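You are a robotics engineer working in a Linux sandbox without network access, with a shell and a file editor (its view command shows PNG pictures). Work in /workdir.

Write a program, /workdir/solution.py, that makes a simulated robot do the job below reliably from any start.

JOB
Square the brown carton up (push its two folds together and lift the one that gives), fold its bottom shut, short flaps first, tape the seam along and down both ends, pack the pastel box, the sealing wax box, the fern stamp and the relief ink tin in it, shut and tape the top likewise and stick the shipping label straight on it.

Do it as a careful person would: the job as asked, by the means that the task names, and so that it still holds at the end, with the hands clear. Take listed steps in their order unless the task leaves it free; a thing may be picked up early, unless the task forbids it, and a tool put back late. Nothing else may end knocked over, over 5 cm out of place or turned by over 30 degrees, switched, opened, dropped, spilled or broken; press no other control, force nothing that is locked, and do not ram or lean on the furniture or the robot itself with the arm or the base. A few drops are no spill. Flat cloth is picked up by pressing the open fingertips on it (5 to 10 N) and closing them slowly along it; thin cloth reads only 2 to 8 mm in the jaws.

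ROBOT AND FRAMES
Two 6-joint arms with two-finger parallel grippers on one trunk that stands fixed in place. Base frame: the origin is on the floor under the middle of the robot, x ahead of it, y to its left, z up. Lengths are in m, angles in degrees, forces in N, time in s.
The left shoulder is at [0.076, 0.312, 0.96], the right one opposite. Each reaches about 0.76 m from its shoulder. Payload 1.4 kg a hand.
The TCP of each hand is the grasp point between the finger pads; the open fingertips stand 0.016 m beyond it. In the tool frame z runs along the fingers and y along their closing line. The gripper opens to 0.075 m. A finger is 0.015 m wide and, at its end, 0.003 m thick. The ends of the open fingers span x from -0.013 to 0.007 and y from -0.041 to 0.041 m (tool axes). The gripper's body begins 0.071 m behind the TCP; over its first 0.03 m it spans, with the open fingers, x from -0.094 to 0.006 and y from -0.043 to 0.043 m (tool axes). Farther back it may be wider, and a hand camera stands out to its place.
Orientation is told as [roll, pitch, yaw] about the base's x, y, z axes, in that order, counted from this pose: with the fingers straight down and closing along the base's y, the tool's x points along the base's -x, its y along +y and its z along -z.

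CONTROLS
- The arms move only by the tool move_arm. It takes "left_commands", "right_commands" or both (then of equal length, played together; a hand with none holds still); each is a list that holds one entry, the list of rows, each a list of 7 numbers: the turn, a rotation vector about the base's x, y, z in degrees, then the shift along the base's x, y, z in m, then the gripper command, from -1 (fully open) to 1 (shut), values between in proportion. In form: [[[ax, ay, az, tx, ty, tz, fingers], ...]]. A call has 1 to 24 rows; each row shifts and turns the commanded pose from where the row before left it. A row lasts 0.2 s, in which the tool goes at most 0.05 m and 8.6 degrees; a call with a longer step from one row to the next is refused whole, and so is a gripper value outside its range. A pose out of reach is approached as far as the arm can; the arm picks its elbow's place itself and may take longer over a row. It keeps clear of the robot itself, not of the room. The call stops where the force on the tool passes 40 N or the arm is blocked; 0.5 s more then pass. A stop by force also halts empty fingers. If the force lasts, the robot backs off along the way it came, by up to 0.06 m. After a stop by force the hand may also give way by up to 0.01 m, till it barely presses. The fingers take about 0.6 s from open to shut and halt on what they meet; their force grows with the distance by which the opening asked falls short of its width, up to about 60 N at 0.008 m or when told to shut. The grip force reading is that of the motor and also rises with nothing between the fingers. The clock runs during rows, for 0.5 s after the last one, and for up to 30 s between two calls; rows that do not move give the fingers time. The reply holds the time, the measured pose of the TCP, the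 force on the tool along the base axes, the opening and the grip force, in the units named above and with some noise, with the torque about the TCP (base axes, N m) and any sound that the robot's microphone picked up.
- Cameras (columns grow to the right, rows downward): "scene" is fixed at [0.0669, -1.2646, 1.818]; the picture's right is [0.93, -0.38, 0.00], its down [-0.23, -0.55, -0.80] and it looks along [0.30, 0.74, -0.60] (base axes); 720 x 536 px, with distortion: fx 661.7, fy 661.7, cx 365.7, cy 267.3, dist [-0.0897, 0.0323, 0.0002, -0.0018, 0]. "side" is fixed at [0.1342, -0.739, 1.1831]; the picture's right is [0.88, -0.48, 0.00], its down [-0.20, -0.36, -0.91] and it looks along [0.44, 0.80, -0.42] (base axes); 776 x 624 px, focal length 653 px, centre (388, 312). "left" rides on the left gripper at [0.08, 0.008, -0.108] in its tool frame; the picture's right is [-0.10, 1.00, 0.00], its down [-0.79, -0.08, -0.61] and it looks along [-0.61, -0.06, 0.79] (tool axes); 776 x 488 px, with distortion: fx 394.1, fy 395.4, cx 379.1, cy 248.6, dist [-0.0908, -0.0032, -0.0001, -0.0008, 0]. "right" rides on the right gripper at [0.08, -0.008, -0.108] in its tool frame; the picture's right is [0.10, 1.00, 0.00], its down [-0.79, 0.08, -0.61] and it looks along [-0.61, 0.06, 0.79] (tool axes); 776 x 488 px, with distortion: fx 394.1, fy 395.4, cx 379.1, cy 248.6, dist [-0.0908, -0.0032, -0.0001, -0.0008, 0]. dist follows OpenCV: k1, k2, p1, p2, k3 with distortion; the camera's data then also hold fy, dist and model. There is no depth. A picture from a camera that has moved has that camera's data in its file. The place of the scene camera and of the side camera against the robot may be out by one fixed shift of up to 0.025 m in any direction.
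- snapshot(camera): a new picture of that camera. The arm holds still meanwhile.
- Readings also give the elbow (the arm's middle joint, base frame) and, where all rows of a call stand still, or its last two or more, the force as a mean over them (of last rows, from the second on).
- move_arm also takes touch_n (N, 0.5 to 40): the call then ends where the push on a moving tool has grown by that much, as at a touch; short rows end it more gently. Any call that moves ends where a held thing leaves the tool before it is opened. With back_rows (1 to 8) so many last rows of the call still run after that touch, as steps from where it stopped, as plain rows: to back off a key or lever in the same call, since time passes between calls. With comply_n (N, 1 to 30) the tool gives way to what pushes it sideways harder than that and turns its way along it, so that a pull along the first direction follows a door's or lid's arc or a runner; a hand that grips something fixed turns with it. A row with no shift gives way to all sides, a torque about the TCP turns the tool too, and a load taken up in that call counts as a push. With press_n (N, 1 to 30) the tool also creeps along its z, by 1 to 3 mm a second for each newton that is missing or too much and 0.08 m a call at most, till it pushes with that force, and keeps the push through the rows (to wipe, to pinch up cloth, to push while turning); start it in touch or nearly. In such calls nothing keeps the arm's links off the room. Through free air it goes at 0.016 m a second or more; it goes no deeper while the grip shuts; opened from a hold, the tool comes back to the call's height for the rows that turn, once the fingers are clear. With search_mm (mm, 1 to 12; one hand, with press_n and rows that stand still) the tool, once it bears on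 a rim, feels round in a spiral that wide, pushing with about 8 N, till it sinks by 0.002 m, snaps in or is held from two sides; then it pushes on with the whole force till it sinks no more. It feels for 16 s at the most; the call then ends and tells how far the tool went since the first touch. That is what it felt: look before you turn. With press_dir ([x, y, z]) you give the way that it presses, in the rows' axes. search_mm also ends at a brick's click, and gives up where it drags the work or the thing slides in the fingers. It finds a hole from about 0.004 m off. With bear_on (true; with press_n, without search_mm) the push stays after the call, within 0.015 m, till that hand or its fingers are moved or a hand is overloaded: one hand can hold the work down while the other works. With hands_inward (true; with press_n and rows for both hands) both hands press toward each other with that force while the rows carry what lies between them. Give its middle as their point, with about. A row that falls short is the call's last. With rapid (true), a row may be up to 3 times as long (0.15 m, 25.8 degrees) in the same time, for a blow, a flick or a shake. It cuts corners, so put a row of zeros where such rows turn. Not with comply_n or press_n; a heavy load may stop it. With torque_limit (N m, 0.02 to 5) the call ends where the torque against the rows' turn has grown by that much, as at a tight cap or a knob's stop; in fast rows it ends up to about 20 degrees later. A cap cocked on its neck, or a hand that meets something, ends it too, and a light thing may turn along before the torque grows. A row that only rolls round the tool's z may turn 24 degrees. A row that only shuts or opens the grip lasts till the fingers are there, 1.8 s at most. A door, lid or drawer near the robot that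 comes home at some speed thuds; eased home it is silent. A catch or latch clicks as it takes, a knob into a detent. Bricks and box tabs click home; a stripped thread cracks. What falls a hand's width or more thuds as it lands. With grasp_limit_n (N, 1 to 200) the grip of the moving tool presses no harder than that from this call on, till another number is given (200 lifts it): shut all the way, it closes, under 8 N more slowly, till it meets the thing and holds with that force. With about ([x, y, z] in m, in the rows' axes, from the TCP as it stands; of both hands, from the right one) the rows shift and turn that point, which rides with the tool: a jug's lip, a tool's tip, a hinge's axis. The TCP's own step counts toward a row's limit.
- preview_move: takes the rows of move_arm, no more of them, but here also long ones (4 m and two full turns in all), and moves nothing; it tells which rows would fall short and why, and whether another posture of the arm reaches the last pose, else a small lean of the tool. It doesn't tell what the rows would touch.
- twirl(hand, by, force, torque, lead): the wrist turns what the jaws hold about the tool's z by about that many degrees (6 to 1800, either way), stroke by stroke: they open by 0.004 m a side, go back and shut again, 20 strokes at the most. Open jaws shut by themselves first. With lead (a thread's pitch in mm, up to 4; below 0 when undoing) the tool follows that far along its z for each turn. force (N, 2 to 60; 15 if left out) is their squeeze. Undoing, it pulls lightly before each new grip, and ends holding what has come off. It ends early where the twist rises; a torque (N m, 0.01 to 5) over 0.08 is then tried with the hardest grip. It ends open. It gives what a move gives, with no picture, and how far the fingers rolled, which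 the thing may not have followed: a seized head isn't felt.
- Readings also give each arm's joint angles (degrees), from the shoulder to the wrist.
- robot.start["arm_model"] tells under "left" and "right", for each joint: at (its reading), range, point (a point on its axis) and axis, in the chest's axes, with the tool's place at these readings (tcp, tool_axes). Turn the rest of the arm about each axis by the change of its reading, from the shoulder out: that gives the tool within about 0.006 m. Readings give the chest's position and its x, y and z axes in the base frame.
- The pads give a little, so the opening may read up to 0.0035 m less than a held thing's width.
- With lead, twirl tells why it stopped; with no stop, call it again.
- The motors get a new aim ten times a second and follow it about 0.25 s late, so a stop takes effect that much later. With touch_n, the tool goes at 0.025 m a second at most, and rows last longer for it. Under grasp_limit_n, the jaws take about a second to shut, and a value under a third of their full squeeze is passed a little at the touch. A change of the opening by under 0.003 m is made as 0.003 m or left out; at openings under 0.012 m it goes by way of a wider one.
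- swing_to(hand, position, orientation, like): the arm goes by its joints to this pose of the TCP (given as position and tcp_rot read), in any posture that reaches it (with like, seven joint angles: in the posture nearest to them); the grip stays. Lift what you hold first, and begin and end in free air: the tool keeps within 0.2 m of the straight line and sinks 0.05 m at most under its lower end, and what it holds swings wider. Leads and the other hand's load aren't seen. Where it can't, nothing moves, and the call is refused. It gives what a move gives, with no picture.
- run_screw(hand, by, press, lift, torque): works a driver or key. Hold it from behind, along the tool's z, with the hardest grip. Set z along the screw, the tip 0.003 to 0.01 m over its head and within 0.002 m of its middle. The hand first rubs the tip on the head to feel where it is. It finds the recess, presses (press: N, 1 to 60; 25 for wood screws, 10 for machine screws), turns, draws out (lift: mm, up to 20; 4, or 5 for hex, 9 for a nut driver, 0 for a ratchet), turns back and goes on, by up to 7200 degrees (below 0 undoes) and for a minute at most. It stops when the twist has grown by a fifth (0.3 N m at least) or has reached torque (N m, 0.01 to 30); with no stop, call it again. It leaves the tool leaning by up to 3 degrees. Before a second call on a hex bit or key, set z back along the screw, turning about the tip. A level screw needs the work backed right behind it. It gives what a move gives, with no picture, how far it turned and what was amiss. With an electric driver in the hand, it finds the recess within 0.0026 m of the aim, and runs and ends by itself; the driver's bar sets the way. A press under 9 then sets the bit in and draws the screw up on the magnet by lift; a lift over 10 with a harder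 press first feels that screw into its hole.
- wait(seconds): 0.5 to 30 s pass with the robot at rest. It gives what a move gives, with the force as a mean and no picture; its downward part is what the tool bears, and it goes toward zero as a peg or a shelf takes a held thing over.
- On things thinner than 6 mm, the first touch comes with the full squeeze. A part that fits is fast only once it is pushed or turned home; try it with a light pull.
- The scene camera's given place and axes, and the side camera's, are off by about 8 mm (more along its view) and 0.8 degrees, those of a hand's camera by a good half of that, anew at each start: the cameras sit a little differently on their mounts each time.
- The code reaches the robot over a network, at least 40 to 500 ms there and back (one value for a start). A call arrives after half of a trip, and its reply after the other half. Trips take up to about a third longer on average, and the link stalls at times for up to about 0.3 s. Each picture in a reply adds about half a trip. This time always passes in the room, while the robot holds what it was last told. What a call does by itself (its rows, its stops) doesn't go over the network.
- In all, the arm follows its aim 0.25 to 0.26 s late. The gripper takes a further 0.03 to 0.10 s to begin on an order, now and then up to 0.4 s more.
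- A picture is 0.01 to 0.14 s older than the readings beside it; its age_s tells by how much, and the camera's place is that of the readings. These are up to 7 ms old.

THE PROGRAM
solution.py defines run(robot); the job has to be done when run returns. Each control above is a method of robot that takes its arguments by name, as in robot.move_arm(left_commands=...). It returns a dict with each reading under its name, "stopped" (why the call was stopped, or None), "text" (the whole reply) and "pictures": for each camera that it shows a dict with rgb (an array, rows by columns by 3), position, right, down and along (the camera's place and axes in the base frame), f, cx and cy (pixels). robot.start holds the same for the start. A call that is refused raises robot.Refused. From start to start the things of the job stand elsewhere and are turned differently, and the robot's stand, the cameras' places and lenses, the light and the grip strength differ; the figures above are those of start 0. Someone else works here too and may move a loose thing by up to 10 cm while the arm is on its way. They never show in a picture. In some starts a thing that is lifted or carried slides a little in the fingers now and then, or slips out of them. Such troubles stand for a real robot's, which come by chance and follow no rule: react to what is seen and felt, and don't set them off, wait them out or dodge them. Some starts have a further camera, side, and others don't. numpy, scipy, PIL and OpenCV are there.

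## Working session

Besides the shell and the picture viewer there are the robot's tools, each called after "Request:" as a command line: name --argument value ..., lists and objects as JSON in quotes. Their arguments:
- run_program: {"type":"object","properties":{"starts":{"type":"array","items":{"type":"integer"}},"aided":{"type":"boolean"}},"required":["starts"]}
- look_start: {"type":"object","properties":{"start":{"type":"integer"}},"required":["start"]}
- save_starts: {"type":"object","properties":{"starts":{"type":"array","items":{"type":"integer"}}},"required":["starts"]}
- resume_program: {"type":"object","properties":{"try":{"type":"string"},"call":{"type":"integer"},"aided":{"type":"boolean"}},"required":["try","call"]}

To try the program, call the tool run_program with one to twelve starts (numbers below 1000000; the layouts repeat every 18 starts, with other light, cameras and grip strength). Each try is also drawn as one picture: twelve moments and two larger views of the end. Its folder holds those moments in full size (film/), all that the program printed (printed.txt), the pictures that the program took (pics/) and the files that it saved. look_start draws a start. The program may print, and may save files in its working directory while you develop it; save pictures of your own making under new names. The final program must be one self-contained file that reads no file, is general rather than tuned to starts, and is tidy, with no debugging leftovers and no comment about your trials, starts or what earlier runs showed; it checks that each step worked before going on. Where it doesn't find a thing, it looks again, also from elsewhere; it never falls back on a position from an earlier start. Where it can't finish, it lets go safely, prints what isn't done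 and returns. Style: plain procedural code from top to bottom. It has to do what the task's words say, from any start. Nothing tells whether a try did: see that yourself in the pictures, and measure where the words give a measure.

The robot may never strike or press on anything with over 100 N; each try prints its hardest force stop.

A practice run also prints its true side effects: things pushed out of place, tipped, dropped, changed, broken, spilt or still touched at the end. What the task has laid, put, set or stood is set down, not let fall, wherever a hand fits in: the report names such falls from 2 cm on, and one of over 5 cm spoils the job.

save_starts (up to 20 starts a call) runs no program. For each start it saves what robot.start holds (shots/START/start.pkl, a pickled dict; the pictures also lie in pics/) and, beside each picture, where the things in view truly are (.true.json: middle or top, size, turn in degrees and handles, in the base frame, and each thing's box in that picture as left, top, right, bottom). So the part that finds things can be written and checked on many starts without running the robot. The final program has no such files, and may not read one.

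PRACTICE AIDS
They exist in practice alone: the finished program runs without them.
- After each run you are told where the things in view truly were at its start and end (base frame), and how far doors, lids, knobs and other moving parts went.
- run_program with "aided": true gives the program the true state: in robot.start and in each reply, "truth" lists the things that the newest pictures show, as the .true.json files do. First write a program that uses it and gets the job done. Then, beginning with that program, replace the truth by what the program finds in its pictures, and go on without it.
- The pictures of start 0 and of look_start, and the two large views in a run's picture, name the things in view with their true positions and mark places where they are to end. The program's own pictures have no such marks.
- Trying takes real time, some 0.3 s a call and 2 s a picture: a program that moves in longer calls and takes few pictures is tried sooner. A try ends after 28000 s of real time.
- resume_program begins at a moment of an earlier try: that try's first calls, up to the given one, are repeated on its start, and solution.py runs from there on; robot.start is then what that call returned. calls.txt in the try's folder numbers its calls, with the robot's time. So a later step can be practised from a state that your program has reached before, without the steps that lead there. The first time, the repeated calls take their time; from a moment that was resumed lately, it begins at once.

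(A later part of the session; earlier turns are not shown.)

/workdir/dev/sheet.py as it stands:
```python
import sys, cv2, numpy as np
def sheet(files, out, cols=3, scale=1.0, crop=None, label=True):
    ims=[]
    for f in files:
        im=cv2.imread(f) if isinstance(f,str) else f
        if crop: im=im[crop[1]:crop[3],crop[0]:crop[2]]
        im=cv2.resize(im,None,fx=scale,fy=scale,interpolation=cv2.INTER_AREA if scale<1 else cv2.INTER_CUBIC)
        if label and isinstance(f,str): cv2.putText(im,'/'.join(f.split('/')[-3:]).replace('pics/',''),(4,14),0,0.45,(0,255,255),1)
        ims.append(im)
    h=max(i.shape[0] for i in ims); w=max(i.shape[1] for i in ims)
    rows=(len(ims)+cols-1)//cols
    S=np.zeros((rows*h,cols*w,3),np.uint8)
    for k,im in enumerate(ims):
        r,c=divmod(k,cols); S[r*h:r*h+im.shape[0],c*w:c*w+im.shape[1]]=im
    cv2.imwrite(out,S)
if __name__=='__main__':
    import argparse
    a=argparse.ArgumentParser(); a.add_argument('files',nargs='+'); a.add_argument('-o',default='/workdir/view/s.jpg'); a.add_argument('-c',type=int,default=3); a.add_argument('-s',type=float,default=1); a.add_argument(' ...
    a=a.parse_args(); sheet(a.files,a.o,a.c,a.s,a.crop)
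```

```bash
cd /workdir; cat > dev/lib1.py <<'E'
import numpy as np, cv2, pickle, os, sys, time
from scipy.spatial.transform import Rotation as Ro
np.set_printoptions(precision=3, suppress=True, linewidth=170)
X,Y,Z=np.eye(3)
R0 = np.diag([-1., 1., -1.])
STIFF=np.array([80,80,80,10,10,10.])
LOW=np.array([-148,-88,2,-88,2,-118.]); HIGH=np.array([173,118,175,88,178,118.])
def rpy(r): return Ro.from_euler('xyz', r, degrees=True).as_matrix() @ R0
def torpy(R): return Ro.from_matrix(R @ R0).as_euler('xyz', degrees=True)
def rv(v): return cv2.Rodrigues(np.radians(np.asarray(v,float)))[0]
def torv(R): return Ro.from_matrix(R).as_rotvec(degrees=True)
def unit(v): v=np.asarray(v,float); return v/np.linalg.norm(v)
def sind(a): return np.sin(np.radians(a))
def cosd(a): return np.cos(np.radians(a))
def axes(z, x=None, y=None):
    z=unit(z)
    if x is not None:
        x=unit(np.asarray(x,float)-z*np.dot(x,z)); return np.c_[x,np.cross(z,x),z]
    y=unit(np.asarray(y,float)-z*np.dot(y,z)); return np.c_[np.cross(y,z),y,z]
def ik(hand, p, R):
    s = 1 if hand=='right' else -1
    W = p - 0.1664*R[:,2] - 0.044*R[:,0] - np.array([0.06, -0.3*s, 0.96])
    az = np.arctan2(W[1], W[0])
    e = np.array([np.cos(az), np.sin(az), 0]); n = np.array([-e[1], e[0], 0])
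    z = R[:,2]
    sw = np.arcsin(np.clip(z@n,-1,1))
    pitch = np.arctan2(-z[2], z@e)
    u = np.cos(pitch)*e - np.sin(pitch)*Z
    dn = -np.sin(pitch)*e - np.cos(pitch)*Z
    roll = np.arctan2(R[:,1]@-dn, R[:,0]@dn)
    V = W - 0.074*u - 0.02*e
    r, h = V@e, V[2]; d = np.hypot(r,h); a, b = 0.264, np.hypot(.245,.06)
    c = (d*d-a*a-b*b)/(2*a*b)
    el = np.arccos(np.clip(c,-1,1))
    q2 = np.arctan2(r,h) - np.arctan2(b*np.sin(el), a+b*np.cos(el))
    q3 = el + np.arctan2(.06,.245)
    q4 = pitch - q2 - (q3-np.pi/2)
    return np.degrees([s*az, q2, q3, q4, np.pi/2 - s*sw, s*roll])
def chain(hand,q):
    s = 1 if hand=='right' else -1
    p=np.array([0.06,-0.3*s,0.96]); R=np.eye(3); P=[]; A=[]
    for ax,ang,link in ((s*Z,q[0],[.02,0,0]),(Y,q[1],[0,0,.264]),(Y,q[2]-90,[.245,0,.06]),(Y,q[3],[.074,0,0]),(-s*Z,q[4]-90,[0,0,0]),(s*X,q[5],[.1664,0,-.044])):
        P.append(p); A.append(R@ax); R=R@rv(ax*ang); p=p+R@link
    return p, R@np.array([[0,0,1],[0,1,0],[-1,0,0.]]), np.array(P), np.array(A)
def fk(hand,q): return chain(hand,q)[:2]
def torque(hand,q,F,at):
    p,R,P,A=chain(hand,q); return np.cross(A,p+R@at-P)@F
def margin(q): return min((q-LOW).min(),(HIGH-q).min(),q[2]-35)
class G: pass
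g=G()
def log(*a): print(*a,file=g.logf,flush=True)
def begin(robot):
    g.robot=robot; g.r=robot.start; g.cmd={}; g.want={}; g.grip={}; g.load={}; g.trim={}; g.hist=[]; g.seen={}; g.logf=open('log.txt','w'); g.n=0
    g.no=int(os.getcwd().split('start')[-1].split('_')[0])
    for h in ('left','right'):
        g.cmd[h]=meas(h); g.want[h]=(*meas(h),np.zeros(3)); g.grip[h]=1-2*g.r[h+'_grip_width']/0.075; g.load[h]=(0,np.zeros(3),np.zeros(3)); g.trim[h]=np.zeros(6)
def meas(h): return np.array(g.r[h+'_position']), rpy(g.r[h+'_tcp_rot'])
def joints(h): return np.delete(g.r[h+'_joint angles'],2)
def aim(h,p,R,F):
    q=ik(h,p,R); w,com,tipp=g.load[h]
    q=q+np.degrees((torque(h,q,w*Z,com)+torque(h,q,F,tipp))/STIFF)+g.trim[h]
    if margin(q)<3: g.warn.append((h,np.round(q)))
    return fk(h,q)
def show(h,tag=''):
    p,R=meas(h); c,C,F=g.want[h]
    log(f"{tag} #{g.n} {h[0]} p={p} e={np.round((p-c)*1000)} {np.round(torv(R@C.T),1)} F={np.round(g.r[h+'_wrist_force'])} q={np.round(joints(h))} w={g.r[h+'_grip_width']}"+(f" STOP {g.r['stopped']}" if g.r['stopped'] else ''))
def send(poses,grips,**kw):
    """poses: hand -> list of commanded poses"""
    n=len(next(iter(poses.values()))); rows={h:[] for h in poses}
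    last={h:g.cmd[h] for h in poses}
    for i in range(n):
        D={h:(torv(poses[h][i][1]@last[h][1].T),poses[h][i][0]-last[h][0]) for h in poses}
        k=max(1,*[int(np.ceil(max(np.linalg.norm(d[0])/8.4,np.linalg.norm(d[1])/0.048))) for d in D.values()])
        for h in poses:
            rows[h]+=[[float(x) for x in (*(D[h][0]/k),*(D[h][1]/k),grips[h])]]*k; last[h]=poses[h][i]
    for i in range(0,len(rows[h]),24):
        g.r=g.robot.move_arm(**{h+'_commands':[rows[h][i:i+24]] for h in rows},**kw); g.n+=1
        extra=[l for l in g.r['text'].split('\n') if not l.startswith(('t:','left_','right_','chest','left joints allow','right joints allow'))]
        if extra: log('   TEXT',extra)
        if g.r['stopped']: break
    for h in poses:
        g.grip[h]=grips[h]; g.cmd[h]=meas(h) if g.r['stopped'] else last[h]
    g.hist.append(({k:v for k,v in g.r.items() if k not in('pictures','text')},dict(g.cmd),dict(g.load)))
    pickle.dump(g.hist,open('hist.pkl','wb'))
def go(left=None,right=None,step=0.04,turn=7.,pad=0,joint=False,grip={},n=1,**kw):
    """target: (p,R[,F]) or list of them"""
    T={h:(t if isinstance(t,list) else [t]) for h,t in (('left',left),('right',right)) if t is not None}
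    for h in grip: T.setdefault(h,[g.want[h]]*max([1]+[len(t) for t in T.values()]))
    poses={h:[] for h in T}; g.warn=[]
    for i in range(len(next(iter(T.values())))):
        E={}; k=n
        for h in T:
            t=T[h][i]; w=g.want[h]
            E[h]=(w[0] if t[0] is None else np.array(t[0],float), w[1] if t[1] is None else t[1], np.array(t[2],float) if len(t)>2 else np.zeros(3))
            k=max(k,int(np.ceil(max(np.linalg.norm(torv(E[h][1]@w[1].T))/turn,np.linalg.norm(E[h][0]-w[0])/step)-1e-6)))
        for h in T:
            w=g.want[h]; e=E[h]; d=torv(e[1]@w[1].T); qa,qb=ik(h,*w[:2]),ik(h,*e[:2])
            for s in np.arange(1,k+1)/k:
                p,R=fk(h,qa+s*(qb-qa)) if joint else (w[0]+s*(e[0]-w[0]),rv(d*s)@w[1])
                poses[h].append(aim(h,p,R,w[2]+s*(e[2]-w[2])))
            g.want[h]=e
    for h in T: poses[h]+=[poses[h][-1]]*pad
    if g.warn: log('   WARN',g.warn[0],g.warn[-1])
    send(poses,{h:grip.get(h,g.grip[h]) for h in T},**kw)
    for h in T: show(h)
def settle(*hands):
    for h in hands: g.trim[h]=g.trim[h]+ik(h,*g.want[h][:2])-ik(h,*meas(h))
    go(**{h:g.want[h] for h in hands})
def T(name):
    for t in g.r.get('truth',[]): g.seen[t['name']]=t
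    return g.seen.get(name)
def angles():
    s=' '.join(sorted(f"{''.join(w[0] for w in t['name'].split()[2:])}={t['now']:.0f}" for t in g.r.get('truth',[]) if 'now' in t))
    c=T('brown carton'); log('      ',s,c['centre'],c['yaw'],c['tilt'])
def snap(*cams):
    for c in cams:
        s=g.robot.snapshot(camera=c); g.r={**g.r,'truth':s.get('truth',[])}; g.n+=1; T('')
def tip(p,R): return np.array(p)-0.016*R[:,2]
E
cat > dev/e3.py <<'E'
def exp_carton(lean,variant):
    c=T('brown carton'); a=np.radians(c['yaw']); u=np.array([np.cos(a),np.sin(a),0]); v=np.cross(Z,u); o=np.array(c['centre']); o[2]=0.72
    A=o-0.105*u; B=o+0.105*u; C=o+0.245*u
    RL=axes(-Z*cosd(lean)+u*sind(lean),y=-u)
    RR=axes(-Z*cosd(lean)-u*sind(lean),y=-u)
    pl=tip(A-0.02*u,RL); pr=tip(C+0.025*u,RR)
    go(left=(pl+0.12*Z,RL),right=(pr+0.12*Z,RR),grip={'left':1,'right':1})
    go(left=(pl+0.025*Z,RL),right=(pr+0.025*Z,RR),step=0.025)
    go(left=(pl,RL,-5*Z),right=(pr,RR,-5*Z),step=0.007)
    snap('scene','left','right')
    pl=tip(A-0.005*u,RL); pr=tip(C+0.005*u,RR)
    go(left=(pl,RL,-5*Z+3*u),right=(pr,RR,-3*Z-3*u),step=0.005); angles()
    for f in (8,14,20,26):
        go(left=(pl,RL,-(3+f/3)*Z+f*u),right=(pr,RR,-f*u),n=3); angles()
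        if T('brown carton right wall')['now']>8 or (variant and f>=14): break
    snap('scene','left','right')
    for th in (5,10,16,25,45,70,90,105):
        t=np.radians(th); P=B+(0.135*np.cos(t)+0.005)*u+(0.135*np.sin(t)-0.003)*Z
        if T('brown carton right wall')['now']>8: f=4
        go(left=(pl,RL,-(3+f/3)*Z+f*u),right=(tip(P,RR),RR,-f*u),step=0.008); angles()
        if th in (16,45,105): snap('scene')
    snap('side','left','right')
    go(right=(tip(P+0.09*u,RR),RR),step=0.015); angles()
    g.r=g.robot.wait(seconds=3); angles()
    go(left=(pl+0.03*Z-0.04*u,RL)); angles(); snap('scene','side')
def exp_gun():
    go(right=([0.33,-0.42,0.93],rpy([0,0,0])),left=([0.35,0.3,0.95],rpy([0,0,0]))); snap('right')
    c=T('red tape gun'); a=np.radians(c['yaw']); gx=np.array([np.cos(a),np.sin(a),0]); gy=np.cross(Z,gx); H=np.array(c['handles'][0])
    al=60; R=axes(gx*cosd(al)-Z*sind(al),y=gy); p=H+0.025*gx-0.008*Z
    go(right=(p-0.07*R[:,2],R))
    go(right=(p,R),step=0.015)
    go(grip={'right':1},pad=4)
    Gm=np.c_[gx,gy,Z]; Rrel=Gm.T@R
    roller=H+0.235*gx-0.032*gy; prel=Gm.T@(p-roller)
    g.load['right']=(4.5,R.T@(H+0.11*gx+0.015*gy-p),R.T@(roller-p))
    go(right=(p+0.15*Z,R),step=0.02); snap('right'); log(T('red tape gun'))
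    def gun(P,phi,F=(0,0,0)):
        x=np.array([cosd(phi),0,-sind(phi)]); y=np.array([sind(phi),0,cosd(phi)]); M=np.c_[x,y,np.cross(x,y)]
        return np.array(P)+M@prel, M@Rrel, F
    def rol():
        p,R=meas('right'); log('     roller',p+R@g.load['right'][2],T('red tape gun')['centre'],T('red tape gun')['tilt'])
    P=np.array([0.64,-0.12,0.72+0.0125])
    go(right=gun(P+0.12*Z,50),joint=True)
    RC=axes([0.25,-1,-0.9],x=[0,1,-1]); go(left=([0.47,0.03,0.86],RC),joint=True)
    go(right=gun(P+0.03*Z,50),step=0.02); rol(); snap('left','scene')
    go(right=gun(P,50,-6*Z),step=0.01); rol(); snap('left')
    for dx in (0.03,0.06,0.09):
        go(right=gun(P-dx*X,50,-6*Z),step=0.01); rol()
    snap('left','scene')
    for dz in (0.02,0.05):
        go(right=gun(P+dz*Z-0.11*X,50),step=0.01); rol()
    snap('left','scene')
    for phi in (70,85,100):
        go(right=gun(P+0.05*Z-0.13*X,phi),step=0.01); rol(); snap('left')
    go(right=gun(P+0.08*Z-0.19*X,100),step=0.01); rol(); snap('left','scene')
def run(robot):
    begin(robot)
    if g.no==6: exp_gun()
    else: exp_carton(*{11:(35,0),29:(45,1)}[g.no])
E
cat dev/lib1.py dev/e3.py > solution.py; python3 - <<'E'
exec(open('/workdir/dev/lib1.py').read())
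q=np.array([20,30,70,20,60,35.])
for h in ('left','right'): print(ik(h,*fk(h,q)))
al=60; Rrel=axes(X*cosd(al)-Z*sind(al),y=Y); prel=np.array([-0.21,0.032,-0.008])
for P,phi in (([.64,-.12,.85],50),([.64,-.12,.73],50),([.53,-.12,.78],50),([.51,-.12,.78],100),([.45,-.12,.81],100)):
    x=np.array([cosd(phi),0,-sind(phi)]); y=np.array([sind(phi),0,cosd(phi)]); M=np.c_[x,y,np.cross(x,y)]
    print(ik('right',np.array(P)+M@prel, M@Rrel))
print(ik('left',np.array([0.47,0.03,0.86]),axes([0.25,-1,-0.9],x=[0,1,-1])))
E
```

```text
[20. 30. 70. 20. 60. 35.]
[20. 30. 70. 20. 60. 35.]
[ 2.845 29.034 91.122 16.304 31.896 94.127]
[  2.845  41.269 101.51   -6.319  31.896  94.127]
[  3.789  15.245 129.687  -9.548  32.553  95.399]
[ 2.384 74.835 13.761 97.285 29.67  94.748]
[ 2.691 49.58  54.598 81.168 29.64  95.364]
[ 25.133  30.995 102.277  10.846  54.267 -48.803]
```

```bash
cd /workdir; cat >> dev/lib1.py <<'E'
def look(eye,target,off=24,roll=0):
    d=unit(np.array(target,float)-eye); y=unit(np.cross(Z,d)); y=rv(d*roll)@y; z=rv(y*off)@d; R=axes(z,y=y)
    return np.array(eye)-R@[0.08,0,-0.108],R
E
python3 - <<'E'
s=open('/workdir/dev/e3.py').read()
s=s.replace("RC=axes([0.25,-1,-0.9],x=[0,1,-1]); go(left=([0.47,0.03,0.86],RC),joint=True)","go(left=look([0.50,0.14,0.87],[0.58,-0.12,0.75]),joint=True)")
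s=s.replace("for phi in (70,85,100):","for phi in (70,85,95):").replace("0.05*Z-0.13*X","0.05*Z-0.16*X").replace("0.08*Z-0.19*X,100","0.08*Z-0.22*X,95")
open('/workdir/dev/e3.py','w').write(s)
exec(open('/workdir/dev/lib1.py').read())
p,R=look([0.50,0.14,0.87],[0.58,-0.12,0.75]); print(p,R,ik('left',p,R))
E
cat dev/lib1.py dev/e3.py > solution.py
```

```text
[0.539 0.014 0.844] [[-0.218  0.956  0.198]
 [ 0.708  0.294 -0.642]
 [-0.672 -0.    -0.741]] [ 24.784  49.688  70.405  28.719  59.998 -39.559]
```

Request:
run_program --starts '[11,29,6]' --aided true

```text
start 11: the program ran to its end; ended at 34 s after 33 calls; force stops 0; side effects: none; picture: runs/004_start11/film.png
truly, at the start (base frame, m): brown carton middle [0.335, -0.116, 0.722], turned -71.0 degrees; pastel box middle [0.259, 0.16, 0.731], turned -81.0 degrees; brown carton inside top [0.293, -0.13, 0.793], turned -71.0 degrees; sealing wax box middle [0.442, 0.176, 0.73], turned 179.0 degrees; fern stamp middle [0.441, 0.078, 0.732], turned 97.0 degrees; relief ink tin middle [0.255, 0.062, 0.737], turned 93.0 degrees; shipping label middle [0.526, 0.093, 0.795], turned -90.0 degrees; brown carton left wall middle [0.323, -0.083, 0.728], turned to 2.0 degrees (shut 90.0, open 0.0); brown carton left bottom flap middle [0.245, -0.109, 0.728], turned to 0.0 degrees (shut 90.0, open 0.0); brown carton front bottom flap middle [0.253, -0.144, 0.722], turned to 0.0 degrees (shut 90.0, open 0.0); brown carton back wall middle [0.38, -0.248, 0.731], turned to 178.0 degrees (shut 90.0, open 0.0); brown carton back bottom flap middle [0.298, -0.276, 0.731], turned to 0.0 degrees (shut 90.0, open 0.0); brown carton left top flap middle [0.401, -0.056, 0.728], turned to 0.0 degrees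 (shut 90.0, open 0.0); brown carton front top flap middle [0.416, -0.088, 0.722], turned to 0.0 degrees (shut 90.0, open 0.0); brown carton right wall middle [0.392, -0.282, 0.724], turned to 2.0 degrees (shut 90.0, open 0.0); brown carton right bottom flap middle [0.314, -0.308, 0.724], turned to -0.0 degrees (shut 90.0, open 0.0)
truly, at the end (base frame, m): brown carton middle [0.324, -0.086, 0.722], turned -72.0 degrees; pastel box middle [0.259, 0.16, 0.731], turned -81.0 degrees; brown carton inside top [0.281, -0.099, 0.793], turned -72.0 degrees; sealing wax box middle [0.442, 0.176, 0.73], turned 179.0 degrees; fern stamp middle [0.441, 0.078, 0.732], turned 97.0 degrees; relief ink tin middle [0.255, 0.062, 0.737], turned 93.0 degrees; shipping label middle [0.526, 0.093, 0.795], turned -90.0 degrees; brown carton left wall middle [0.313, -0.052, 0.728], turned to 2.0 degrees (shut 90.0, open 0.0); brown carton left bottom flap middle [0.235, -0.077, 0.728], turned to 0.0 degrees (shut 90.0, open 0.0); brown carton left top flap middle [0.392, -0.027, 0.728], turned to 0.0 degrees (shut 90.0, open 0.0); brown carton right wall middle [0.377, -0.253, 0.724], turned to 2.0 degrees (shut 90.0, open 0.0); brown carton back wall middle [0.366, -0.219, 0.731], turned to 178.0 degrees (shut 90.0, open 0.0); brown carton front bottom flap middle [0.242, -0.112, 0.722], turned to 0.0 degrees (shut 90.0, open 0.0); brown carton right top flap middle [0.455, -0.228, 0.724], turned to -0.0 degrees (shut 90.0, open 0.0); brown carton front top flap middle [0.406, -0.06, 0.722], turned to 0.0 degrees (shut 90.0, open 0.0); brown carton right bottom flap middle [0.298, -0.277, 0.724], turned to -0.0 degrees (shut 90.0, open 0.0)
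truly, parts that move: brown carton left wall turns from 90 (shut) to 0 (open) degrees: 2 at the start, 2 to 2 on the way, 2 at the end; brown carton left bottom flap turns from 90 (shut) to 0 (open) degrees: 0 at the start, 0 to 0 on the way, 0 at the end; brown carton front bottom flap turns from 90 (shut) to 0 (open) degrees: 0 at the start, 0 to 0 on the way, 0 at the end; brown carton back wall turns from 90 (shut) to 0 (open) degrees: 178 at the start, 178 to 178 on the way, 178 at the end; brown carton back bottom flap turns from 90 (shut) to 0 (open) degrees: 0 at the start, 0 to 0 on the way, 0 at the end; brown carton left top flap turns from 90 (shut) to 0 (open) degrees: 0 at the start, 0 to 0 on the way, 0 at the end; brown carton front top flap turns from 90 (shut) to 0 (open) degrees: 0 at the start, 0 to 0 on the way, 0 at the end; brown carton right wall turns from 90 (shut) to 0 (open) degrees: 2 at the start, 2 to 2 on the way, 2 at the end

start 29: the program ran to its end; ended at 28 s after 31 calls; force stops 0; side effects: none; picture: runs/004_start29/film.png
truly, at the start (base frame, m): brown carton middle [0.335, -0.116, 0.722], turned -71.0 degrees; pastel box middle [0.259, 0.16, 0.731], turned -81.0 degrees; brown carton inside top [0.293, -0.13, 0.793], turned -71.0 degrees; sealing wax box middle [0.442, 0.176, 0.73], turned 179.0 degrees; fern stamp middle [0.441, 0.078, 0.732], turned 97.0 degrees; relief ink tin middle [0.255, 0.062, 0.737], turned 93.0 degrees; shipping label middle [0.526, 0.093, 0.795], turned -90.0 degrees; brown carton back wall middle [0.38, -0.248, 0.731], turned to 178.0 degrees (shut 90.0, open 0.0); brown carton right wall middle [0.392, -0.282, 0.724], turned to 2.0 degrees (shut 90.0, open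 0.0); brown carton back top flap middle [0.462, -0.22, 0.731], turned to 0.0 degrees (shut 90.0, open 0.0); brown carton back bottom flap middle [0.298, -0.276, 0.731], turned to 0.0 degrees (shut 90.0, open 0.0); brown carton right top flap middle [0.47, -0.255, 0.724], turned to -0.0 degrees (shut 90.0, open 0.0); brown carton right bottom flap middle [0.314, -0.308, 0.724], turned to -0.0 degrees (shut 90.0, open 0.0); brown carton front top flap middle [0.416, -0.088, 0.722], turned to 0.0 degrees (shut 90.0, open 0.0); brown carton left wall middle [0.323, -0.083, 0.728], turned to 2.0 degrees (shut 90.0, open 0.0); brown carton front bottom flap middle [0.253, -0.144, 0.722], turned to 0.0 degrees (shut 90.0, open 0.0)
truly, at the end (base frame, m): brown carton middle [0.322, -0.08, 0.722], turned -72.0 degrees; pastel box middle [0.259, 0.16, 0.731], turned -81.0 degrees; brown carton inside top [0.28, -0.094, 0.793], turned -72.0 degrees; sealing wax box middle [0.442, 0.176, 0.73], turned 179.0 degrees; fern stamp middle [0.441, 0.078, 0.732], turned 97.0 degrees; relief ink tin middle [0.255, 0.061, 0.737], turned 93.0 degrees; shipping label middle [0.526, 0.093, 0.795], turned -90.0 degrees; brown carton left wall middle [0.312, -0.047, 0.728], turned to 2.0 degrees (shut 90.0, open 0.0); brown carton left top flap middle [0.39, -0.022, 0.728], turned to 0.0 degrees (shut 90.0, open 0.0); brown carton left bottom flap middle [0.233, -0.071, 0.728], turned to 0.0 degrees (shut 90.0, open 0.0); brown carton back wall middle [0.365, -0.213, 0.731], turned to 178.0 degrees (shut 90.0, open 0.0); brown carton right wall middle [0.375, -0.247, 0.724], turned to 2.0 degrees (shut 90.0, open 0.0); brown carton front top flap middle [0.404, -0.054, 0.722], turned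 to 0.0 degrees (shut 90.0, open 0.0); brown carton right top flap middle [0.454, -0.222, 0.724], turned to -0.0 degrees (shut 90.0, open 0.0); brown carton back top flap middle [0.447, -0.187, 0.731], turned to 0.0 degrees (shut 90.0, open 0.0); brown carton front bottom flap middle [0.24, -0.106, 0.722], turned to 0.0 degrees (shut 90.0, open 0.0)
truly, parts that move: brown carton back wall turns from 90 (shut) to 0 (open) degrees: 178 at the start, 178 to 178 on the way, 178 at the end; brown carton right wall turns from 90 (shut) to 0 (open) degrees: 2 at the start, 2 to 2 on the way, 2 at the end; brown carton back top flap turns from 90 (shut) to 0 (open) degrees: 0 at the start, 0 to 0 on the way, 0 at the end; brown carton back bottom flap turns from 90 (shut) to 0 (open) degrees: 0 at the start, 0 to 0 on the way, 0 at the end; brown carton right top flap turns from 90 (shut) to 0 (open) degrees: -0 at the start, -0 to -0 on the way, -0 at the end; brown carton right bottom flap turns from 90 (shut) to 0 (open) degrees: -0 at the start, -0 to -0 on the way, -0 at the end; brown carton front top flap turns from 90 (shut) to 0 (open) degrees: 0 at the start, 0 to 0 on the way, 0 at the end; brown carton left wall turns from 90 (shut) to 0 (open) degrees: 2 at the start, 2 to 2 on the way, 2 at the end

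start 6: the program ran to its end; ended at 37 s after 32 calls; force stops 0; side effects: order gun is still touched; picture: runs/004_start6/film.png
truly, at the start (base frame, m): brown carton middle [0.35, -0.126, 0.722], turned -85.0 degrees; pastel box middle [0.328, 0.237, 0.731], turned 166.0 degrees; brown carton inside top [0.305, -0.13, 0.793], turned -85.0 degrees; sealing wax box middle [0.432, 0.056, 0.73], turned -89.0 degrees; fern stamp middle [0.44, 0.165, 0.732], turned 106.0 degrees; relief ink tin middle [0.355, 0.038, 0.737], turned -140.0 degrees; shipping label middle [0.581, 0.16, 0.795], turned -86.0 degrees; brown carton back wall middle [0.362, -0.266, 0.731], turned to 178.0 degrees (shut 90.0, open 0.0); brown carton back top flap middle [0.448, -0.258, 0.731], turned to 0.0 degrees (shut 90.0, open 0.0); brown carton front top flap middle [0.436, -0.119, 0.722], turned to 0.0 degrees (shut 90.0, open 0.0); brown carton left wall middle [0.346, -0.091, 0.728], turned to 2.0 degrees (shut 90.0, open 0.0); brown carton left top flap middle [0.429, -0.084, 0.728], turned to 0.0 degrees (shut 90.0, open 0.0); brown carton right wall middle [0.365, -0.301, 0.724], turned to 2.0 degrees (shut 90.0, open 0.0); brown carton right top flap middle [0.447, -0.293, 0.724], turned to -0.0 degrees (shut 90.0, open 0.0); brown carton back bottom flap middle [0.276, -0.273, 0.731], turned to 0.0 degrees (shut 90.0, open 0.0); brown carton front bottom flap middle [0.264, -0.134, 0.722], turned to 0.0 degrees (shut 90.0, open 0.0)
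truly, at the end (base frame, m): brown carton middle [0.35, -0.126, 0.722], turned -85.0 degrees; pastel box middle [0.328, 0.237, 0.731], turned 166.0 degrees; brown carton inside top [0.305, -0.13, 0.793], turned -85.0 degrees; sealing wax box middle [0.432, 0.056, 0.73], turned -89.0 degrees; fern stamp middle [0.44, 0.165, 0.732], turned 106.0 degrees; relief ink tin middle [0.355, 0.038, 0.737], turned -140.0 degrees; shipping label middle [0.581, 0.16, 0.795], turned -86.0 degrees; red tape gun middle [0.48, -0.122, 0.931], turned -144.0 degrees; label feeder middle [0.619, 0.163, 0.757], turned -86.0 degrees; brown carton left top flap middle [0.429, -0.084, 0.728], turned to 0.0 degrees (shut 90.0, open 0.0); brown carton front top flap middle [0.436, -0.119, 0.722], turned to 0.0 degrees (shut 90.0, open 0.0); brown carton left wall middle [0.346, -0.091, 0.728], turned to 2.0 degrees (shut 90.0, open 0.0); leaflet middle [0.76, -0.13, 0.853], turned -89.0 degrees; cream twine cone middle [0.785, 0.187, 0.787], turned -90.0 degrees; brown carton back top flap middle [0.448, -0.258, 0.731], turned to 0.0 degrees (shut 90.0, open 0.0); brown carton left bottom flap middle [0.264, -0.099, 0.728], turned to 0.0 degrees (shut 90.0, open 0.0)
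truly, parts that move: brown carton back wall turns from 90 (shut) to 0 (open) degrees: 178 at the start, 178 to 178 on the way, 178 at the end; brown carton back top flap turns from 90 (shut) to 0 (open) degrees: 0 at the start, 0 to 0 on the way, 0 at the end; brown carton front top flap turns from 90 (shut) to 0 (open) degrees: 0 at the start, 0 to 0 on the way, 0 at the end; brown carton left wall turns from 90 (shut) to 0 (open) degrees: 2 at the start, 2 to 2 on the way, 2 at the end; brown carton left top flap turns from 90 (shut) to 0 (open) degrees: 0 at the start, 0 to 0 on the way, 0 at the end; brown carton right wall turns from 90 (shut) to 0 (open) degrees: 2 at the start, 2 to 2 on the way, 2 at the end; brown carton right top flap turns from 90 (shut) to 0 (open) degrees: -0 at the start, -0 to -0 on the way, -0 at the end; brown carton back bottom flap turns from 90 (shut) to 0 (open) degrees: 0 at the start, 0 to 0 on the way, 0 at the end
```

```bash
cd /workdir; head -32 runs/004_start11/log.txt | sed 's/ q=\[[^]]*\]//; s/  */ /g; s/[lrfb][bt]f=-*0 //g' | cut -c1-150; echo; tail -32 runs/004_start6/log.txt | sed 's/  */ /g'| cut -c1-170; python3 dev/sheet.py $(ls runs/004_start11/pics/*.png | grep -v 000_ | head -6) -c 3 -s 0.7 -o view/b.jpg;  python3 dev/sheet.py $(ls runs/004_start6/pics/*left.png | grep -v 000_| tail -12) -c 3 -s 0.8 -o view/c.jpg
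```

```text
 WARN ('right', array([-20., 59., 54., 91., 63., -44.])) ('right', array([-20., 59., 54., 91., 63., -44.]))
 TEXT ['right hand out of reach, approached as far as the arm can: row 12 (row 12: joint 4 at its end (1 is at the shoulder); short by 0.007 m and 1.0
 #1 l p=[0.29 0.012 0.857] e=[-2. 1. 4.] [ 0.2 0.4 -0.3] F=[-1. 2. 3.] w=0.0
 #1 r p=[ 0.423 -0.376 0.856] e=[-3. 4. 3.] [-1.5 -0.7 -0.6] F=[-8. 3. -0.] w=0.0
 WARN ('right', array([-20., 60., 57., 87., 63., -44.])) ('right', array([-20., 60., 57., 87., 63., -44.]))
 #2 l p=[0.293 0.009 0.763] e=[ 1. -2. 5.] [-0.2 -0.1 -0.3] F=[0. 0. 3.] w=0.0
 #2 r p=[ 0.423 -0.375 0.765] e=[-3. 5. 7.] [-1.5 -0.7 -0.5] F=[-0. -1. 2.] w=0.0
 TEXT ["left hand out of reach, approached as far as the arm can: row 3 (row 3: the arm would meet the robot's body; short by 0.005 m and 1.0 degrees)
 #3 l p=[0.29 0.015 0.741] e=[-1. 4. 8.] [1.3 0.5 0.5] F=[1. 0. 4.] w=0.0
 #3 r p=[ 0.424 -0.377 0.739] e=[-1. 3. 6.] [-1.7 -1.3 -0. ] F=[-4. 2. 5.] w=0.0
 #7 l p=[ 0.299 -0.005 0.744] e=[ 3. -2. 11.] [-0.4 -1.2 -0.1] F=[-0. 1. 1.] w=0.0
 #7 r p=[ 0.415 -0.353 0.739] e=[-5. 8. 6.] [ 0. 0.2 -0.4] F=[ 3. -1. -0.] w=0.0
 bw=178 lw=2 rw=2 [0.335, -0.116, 0.722] -71.0 0
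 #8 l p=[ 0.316 -0.023 0.758] e=[ 19. -20. 25.] [-4.2 -5. 0.1] F=[-1. 1. -0.] w=0.0
 #8 r p=[ 0.397 -0.324 0.753] e=[-23. 37. 20.] [ 5.4 6.3 -2.2] F=[-2. -0. 1.] w=0.0
 bw=178 lw=2 rw=2 [0.324, -0.086, 0.722] -72.0 0
 #9 l p=[ 0.333 -0.044 0.777] e=[ 37. -41. 44.] [-9. -9.2 0. ] F=[1. 1. 2.] w=0.0
 #9 r p=[ 0.386 -0.301 0.768] e=[-33. 60. 35.] [ 9.9 10.9 -3.9] F=[ 1. 0. -1.] w=0.0
 bw=178 lw=2 rw=2 [0.324, -0.086, 0.722] -72.0 0
 #10 l p=[ 0.345 -0.062 0.796] e=[ 49. -58. 63.] [-13.2 -12.7 -0.3] F=[-1. 2. 1.] w=0.0
 #10 r p=[ 0.376 -0.28 0.785] e=[-44. 81. 51.] [13.7 16.3 -5.8] F=[ 2. -1. -0.] w=0.0
 bw=178 lw=2 rw=2 [0.324, -0.086, 0.722] -72.0 0
 WARN ('right', array([-12., 69., 70., 86., 46., -37.])) ('right', array([-12., 69., 70., 87., 45., -37.]))
 #11 l p=[ 0.358 -0.08 0.819] e=[ 62. -77. 85.] [-18.1 -16.8 -0.5] F=[-2. 3. 2.] w=0.0
 #11 r p=[ 0.367 -0.26 0.799] e=[-52. 101. 66.] [17.6 21.8 -8. ] F=[ 2. -2. -1.] w=0.0
 bw=178 lw=2 rw=2 [0.324, -0.086, 0.722] -72.0 0
 WARN ('right', array([-11., 68., 71., 87., 45., -37.])) ('right', array([-11., 67., 72., 87., 45., -36.]))
 #15 l p=[ 0.358 -0.08 0.819] e=[ 62. -77. 86.] [-18.2 -16.8 -0.5] F=[-1. 1. 2.] w=0.0
 #15 r p=[ 0.361 -0.255 0.8 ] e=[-56. 101. 58.] [17.9 23.3 -7.9] F=[ 3. -1. -2.] w=0.0
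 bw=178 lw=2 rw=2 [0.324, -0.086, 0.722] -72.0 0
 WARN ('right', array([-11., 66., 72., 87., 45., -36.])) ('right', array([-11., 65., 73., 88., 45., -36.]))
 #16 l p=[ 0.358 -0.08 0.819] e=[ 62. -77. 86.] [-18.2 -16.8 -0.5] F=[-1. 2. 1.] w=0.0

 #1 l p=[0.352 0.3 0.948] e=[ 2. 0. -2.] [ 0.9 -0.3 0.3] F=[ 2. 0. -0.] q=[ 0. 14. 96. 70. 91. 1.] w=0.075
 #1 r p=[ 0.329 -0.418 0.931] e=[-1. 2. 1.] [-0.1 0.6 -0.4] F=[1. 0. 0.] q=[-20. 15. 99. 67. 90. -20.] w=0.075
 #3 r p=[ 0.339 -0.462 0.807] e=[ 0. -1. 6.] [-0.5 -0.1 -0.1] F=[-1. 0. 2.] q=[-35. 12. 136. 8. 71. -37.] w=0.075
 #4 r p=[ 0.368 -0.456 0.741] e=[-5. 1. 0.] [0.5 0.5 0.4] F=[-2. 0. 1.] q=[-32. 29. 133. -6. 72. -34.] w=0.075
 #5 r p=[ 0.369 -0.458 0.742] e=[-4. -0. 1.] [ 0.1 0.3 -0.1] F=[-2. 1. 3.] q=[-32. 29. 133. -7. 72. -34.] w=0.0218
 #6 r p=[ 0.372 -0.456 0.885] e=[-0. 1. -6.] [ 0.5 0.5 -0. ] F=[-0. 0. -7.] q=[-31. 7. 120. 28. 72. -33.] w=0.0218
{'name': 'red tape gun', 'centre': [0.442, -0.43, 0.89], 'size': [0.307, 0.125, 0.058], 'yaw': 6.0, 'tilt': 1, 'foot_top_z': [0.858, 0.922], 'handles': [[0.351, -0.458, 0
 #8 r p=[ 0.525 -0.113 1.036] e=[-5. -1. 2.] [-0.2 0.2 0.1] F=[-7. 0. -5.] q=[ 3. 28. 91. 18. 32. 94.] w=0.0218
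 #9 l p=[0.537 0.017 0.848] e=[-2. 3. 4.] [0.5 0.5 0.8] F=[-8. 4. -0.] q=[ 25. 49. 71. 30. 61. -39.] w=0.075
 #10 r p=[ 0.529 -0.114 0.954] e=[-0. -2. 10.] [-0. -0.7 0. ] F=[-4. -0. -1.] q=[ 3. 36. 100. 1. 32. 94.] w=0.0218
 roller [ 0.642 -0.122 0.774] [0.594, -0.123, 0.901] 87
 #13 r p=[ 0.531 -0.113 0.923] e=[ 1. -1. 9.] [ 0.1 0.2 -0.4] F=[-0. -0. 4.] q=[ 3. 40. 101. -5. 32. 95.] w=0.0218
 roller [ 0.64 -0.122 0.741] [0.595, -0.123, 0.873] 87
 #15 r p=[ 0.506 -0.114 0.918] e=[ 7. -2. 4.] [ 0.2 -2.1 0. ] F=[4. 0. 1.] q=[ 3. 36. 110. -12. 32. 94.] w=0.0218
 roller [ 0.623 -0.122 0.741] [0.573, -0.123, 0.87] 87
 #16 r p=[ 0.476 -0.115 0.917] e=[ 7. -3. 3.] [ 0.1 -2.5 0.1] F=[ 2. -0. 1.] q=[ 3. 32. 118. -16. 32. 94.] w=0.0218
 roller [ 0.595 -0.123 0.741] [0.543, -0.125, 0.87] 87
 #17 r p=[ 0.446 -0.115 0.917] e=[ 6. -3. 3.] [ 0.1 -2.4 0.4] F=[ 4. -1. 1.] q=[ 3. 27. 126. -19. 32. 94.] w=0.0218
 roller [ 0.564 -0.122 0.74 ] [0.513, -0.124, 0.87] 87
 #20 r p=[ 0.421 -0.114 0.934] e=[ 2. -2. -0.] [ 0.5 -0.5 0.5] F=[ 2. 0. -8.] q=[ 3. 21. 131. -17. 32. 95.] w=0.0218
 roller [ 0.534 -0.119 0.753] [0.486, -0.124, 0.881] 87
 #21 r p=[ 0.417 -0.113 0.959] e=[-3. -1. -5.] [0.4 0.9 0.5] F=[ 2. -0. -7.] q=[ 4. 16. 130. -9. 32. 95.] w=0.0218
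 roller [ 0.524 -0.119 0.776] [0.48, -0.123, 0.905] 87
 #24 r p=[ 0.434 -0.112 0.993] e=[-5. -0. 2.] [ 0.4 -0.2 -0.1] F=[-4. 1. -6.] q=[ 3. 18. 112. 24. 31. 97.] w=0.0218
 roller [ 0.476 -0.119 0.784] [0.477, -0.122, 0.921] 87
 #26 r p=[ 0.491 -0.11 0.998] e=[-3. 2. 3.] [ 0.2 -0.2 0.2] F=[-9. 3. -5.] q=[ 3. 35. 83. 52. 30. 96.] w=0.0218
 roller [ 0.478 -0.117 0.786] [0.514, -0.118, 0.917] 86
 #28 r p=[ 0.528 -0.111 0.995] e=[-2. 1. 6.] [ 0.4 -0.4 0.2] F=[-9. 2. -6.] q=[ 3. 50. 58. 72. 30. 95.] w=0.0218
 roller [ 0.479 -0.118 0.788] [0.538, -0.118, 0.911] 86
 #30 r p=[ 0.471 -0.112 1.016] e=[ 1. 0. -3.] [0.3 0.9 0. ] F=[ 6. -2. -4.] q=[ 3. 34. 80. 67. 30. 96.] w=0.0218
 roller [ 0.418 -0.119 0.81 ] [0.48, -0.122, 0.931] 86
```

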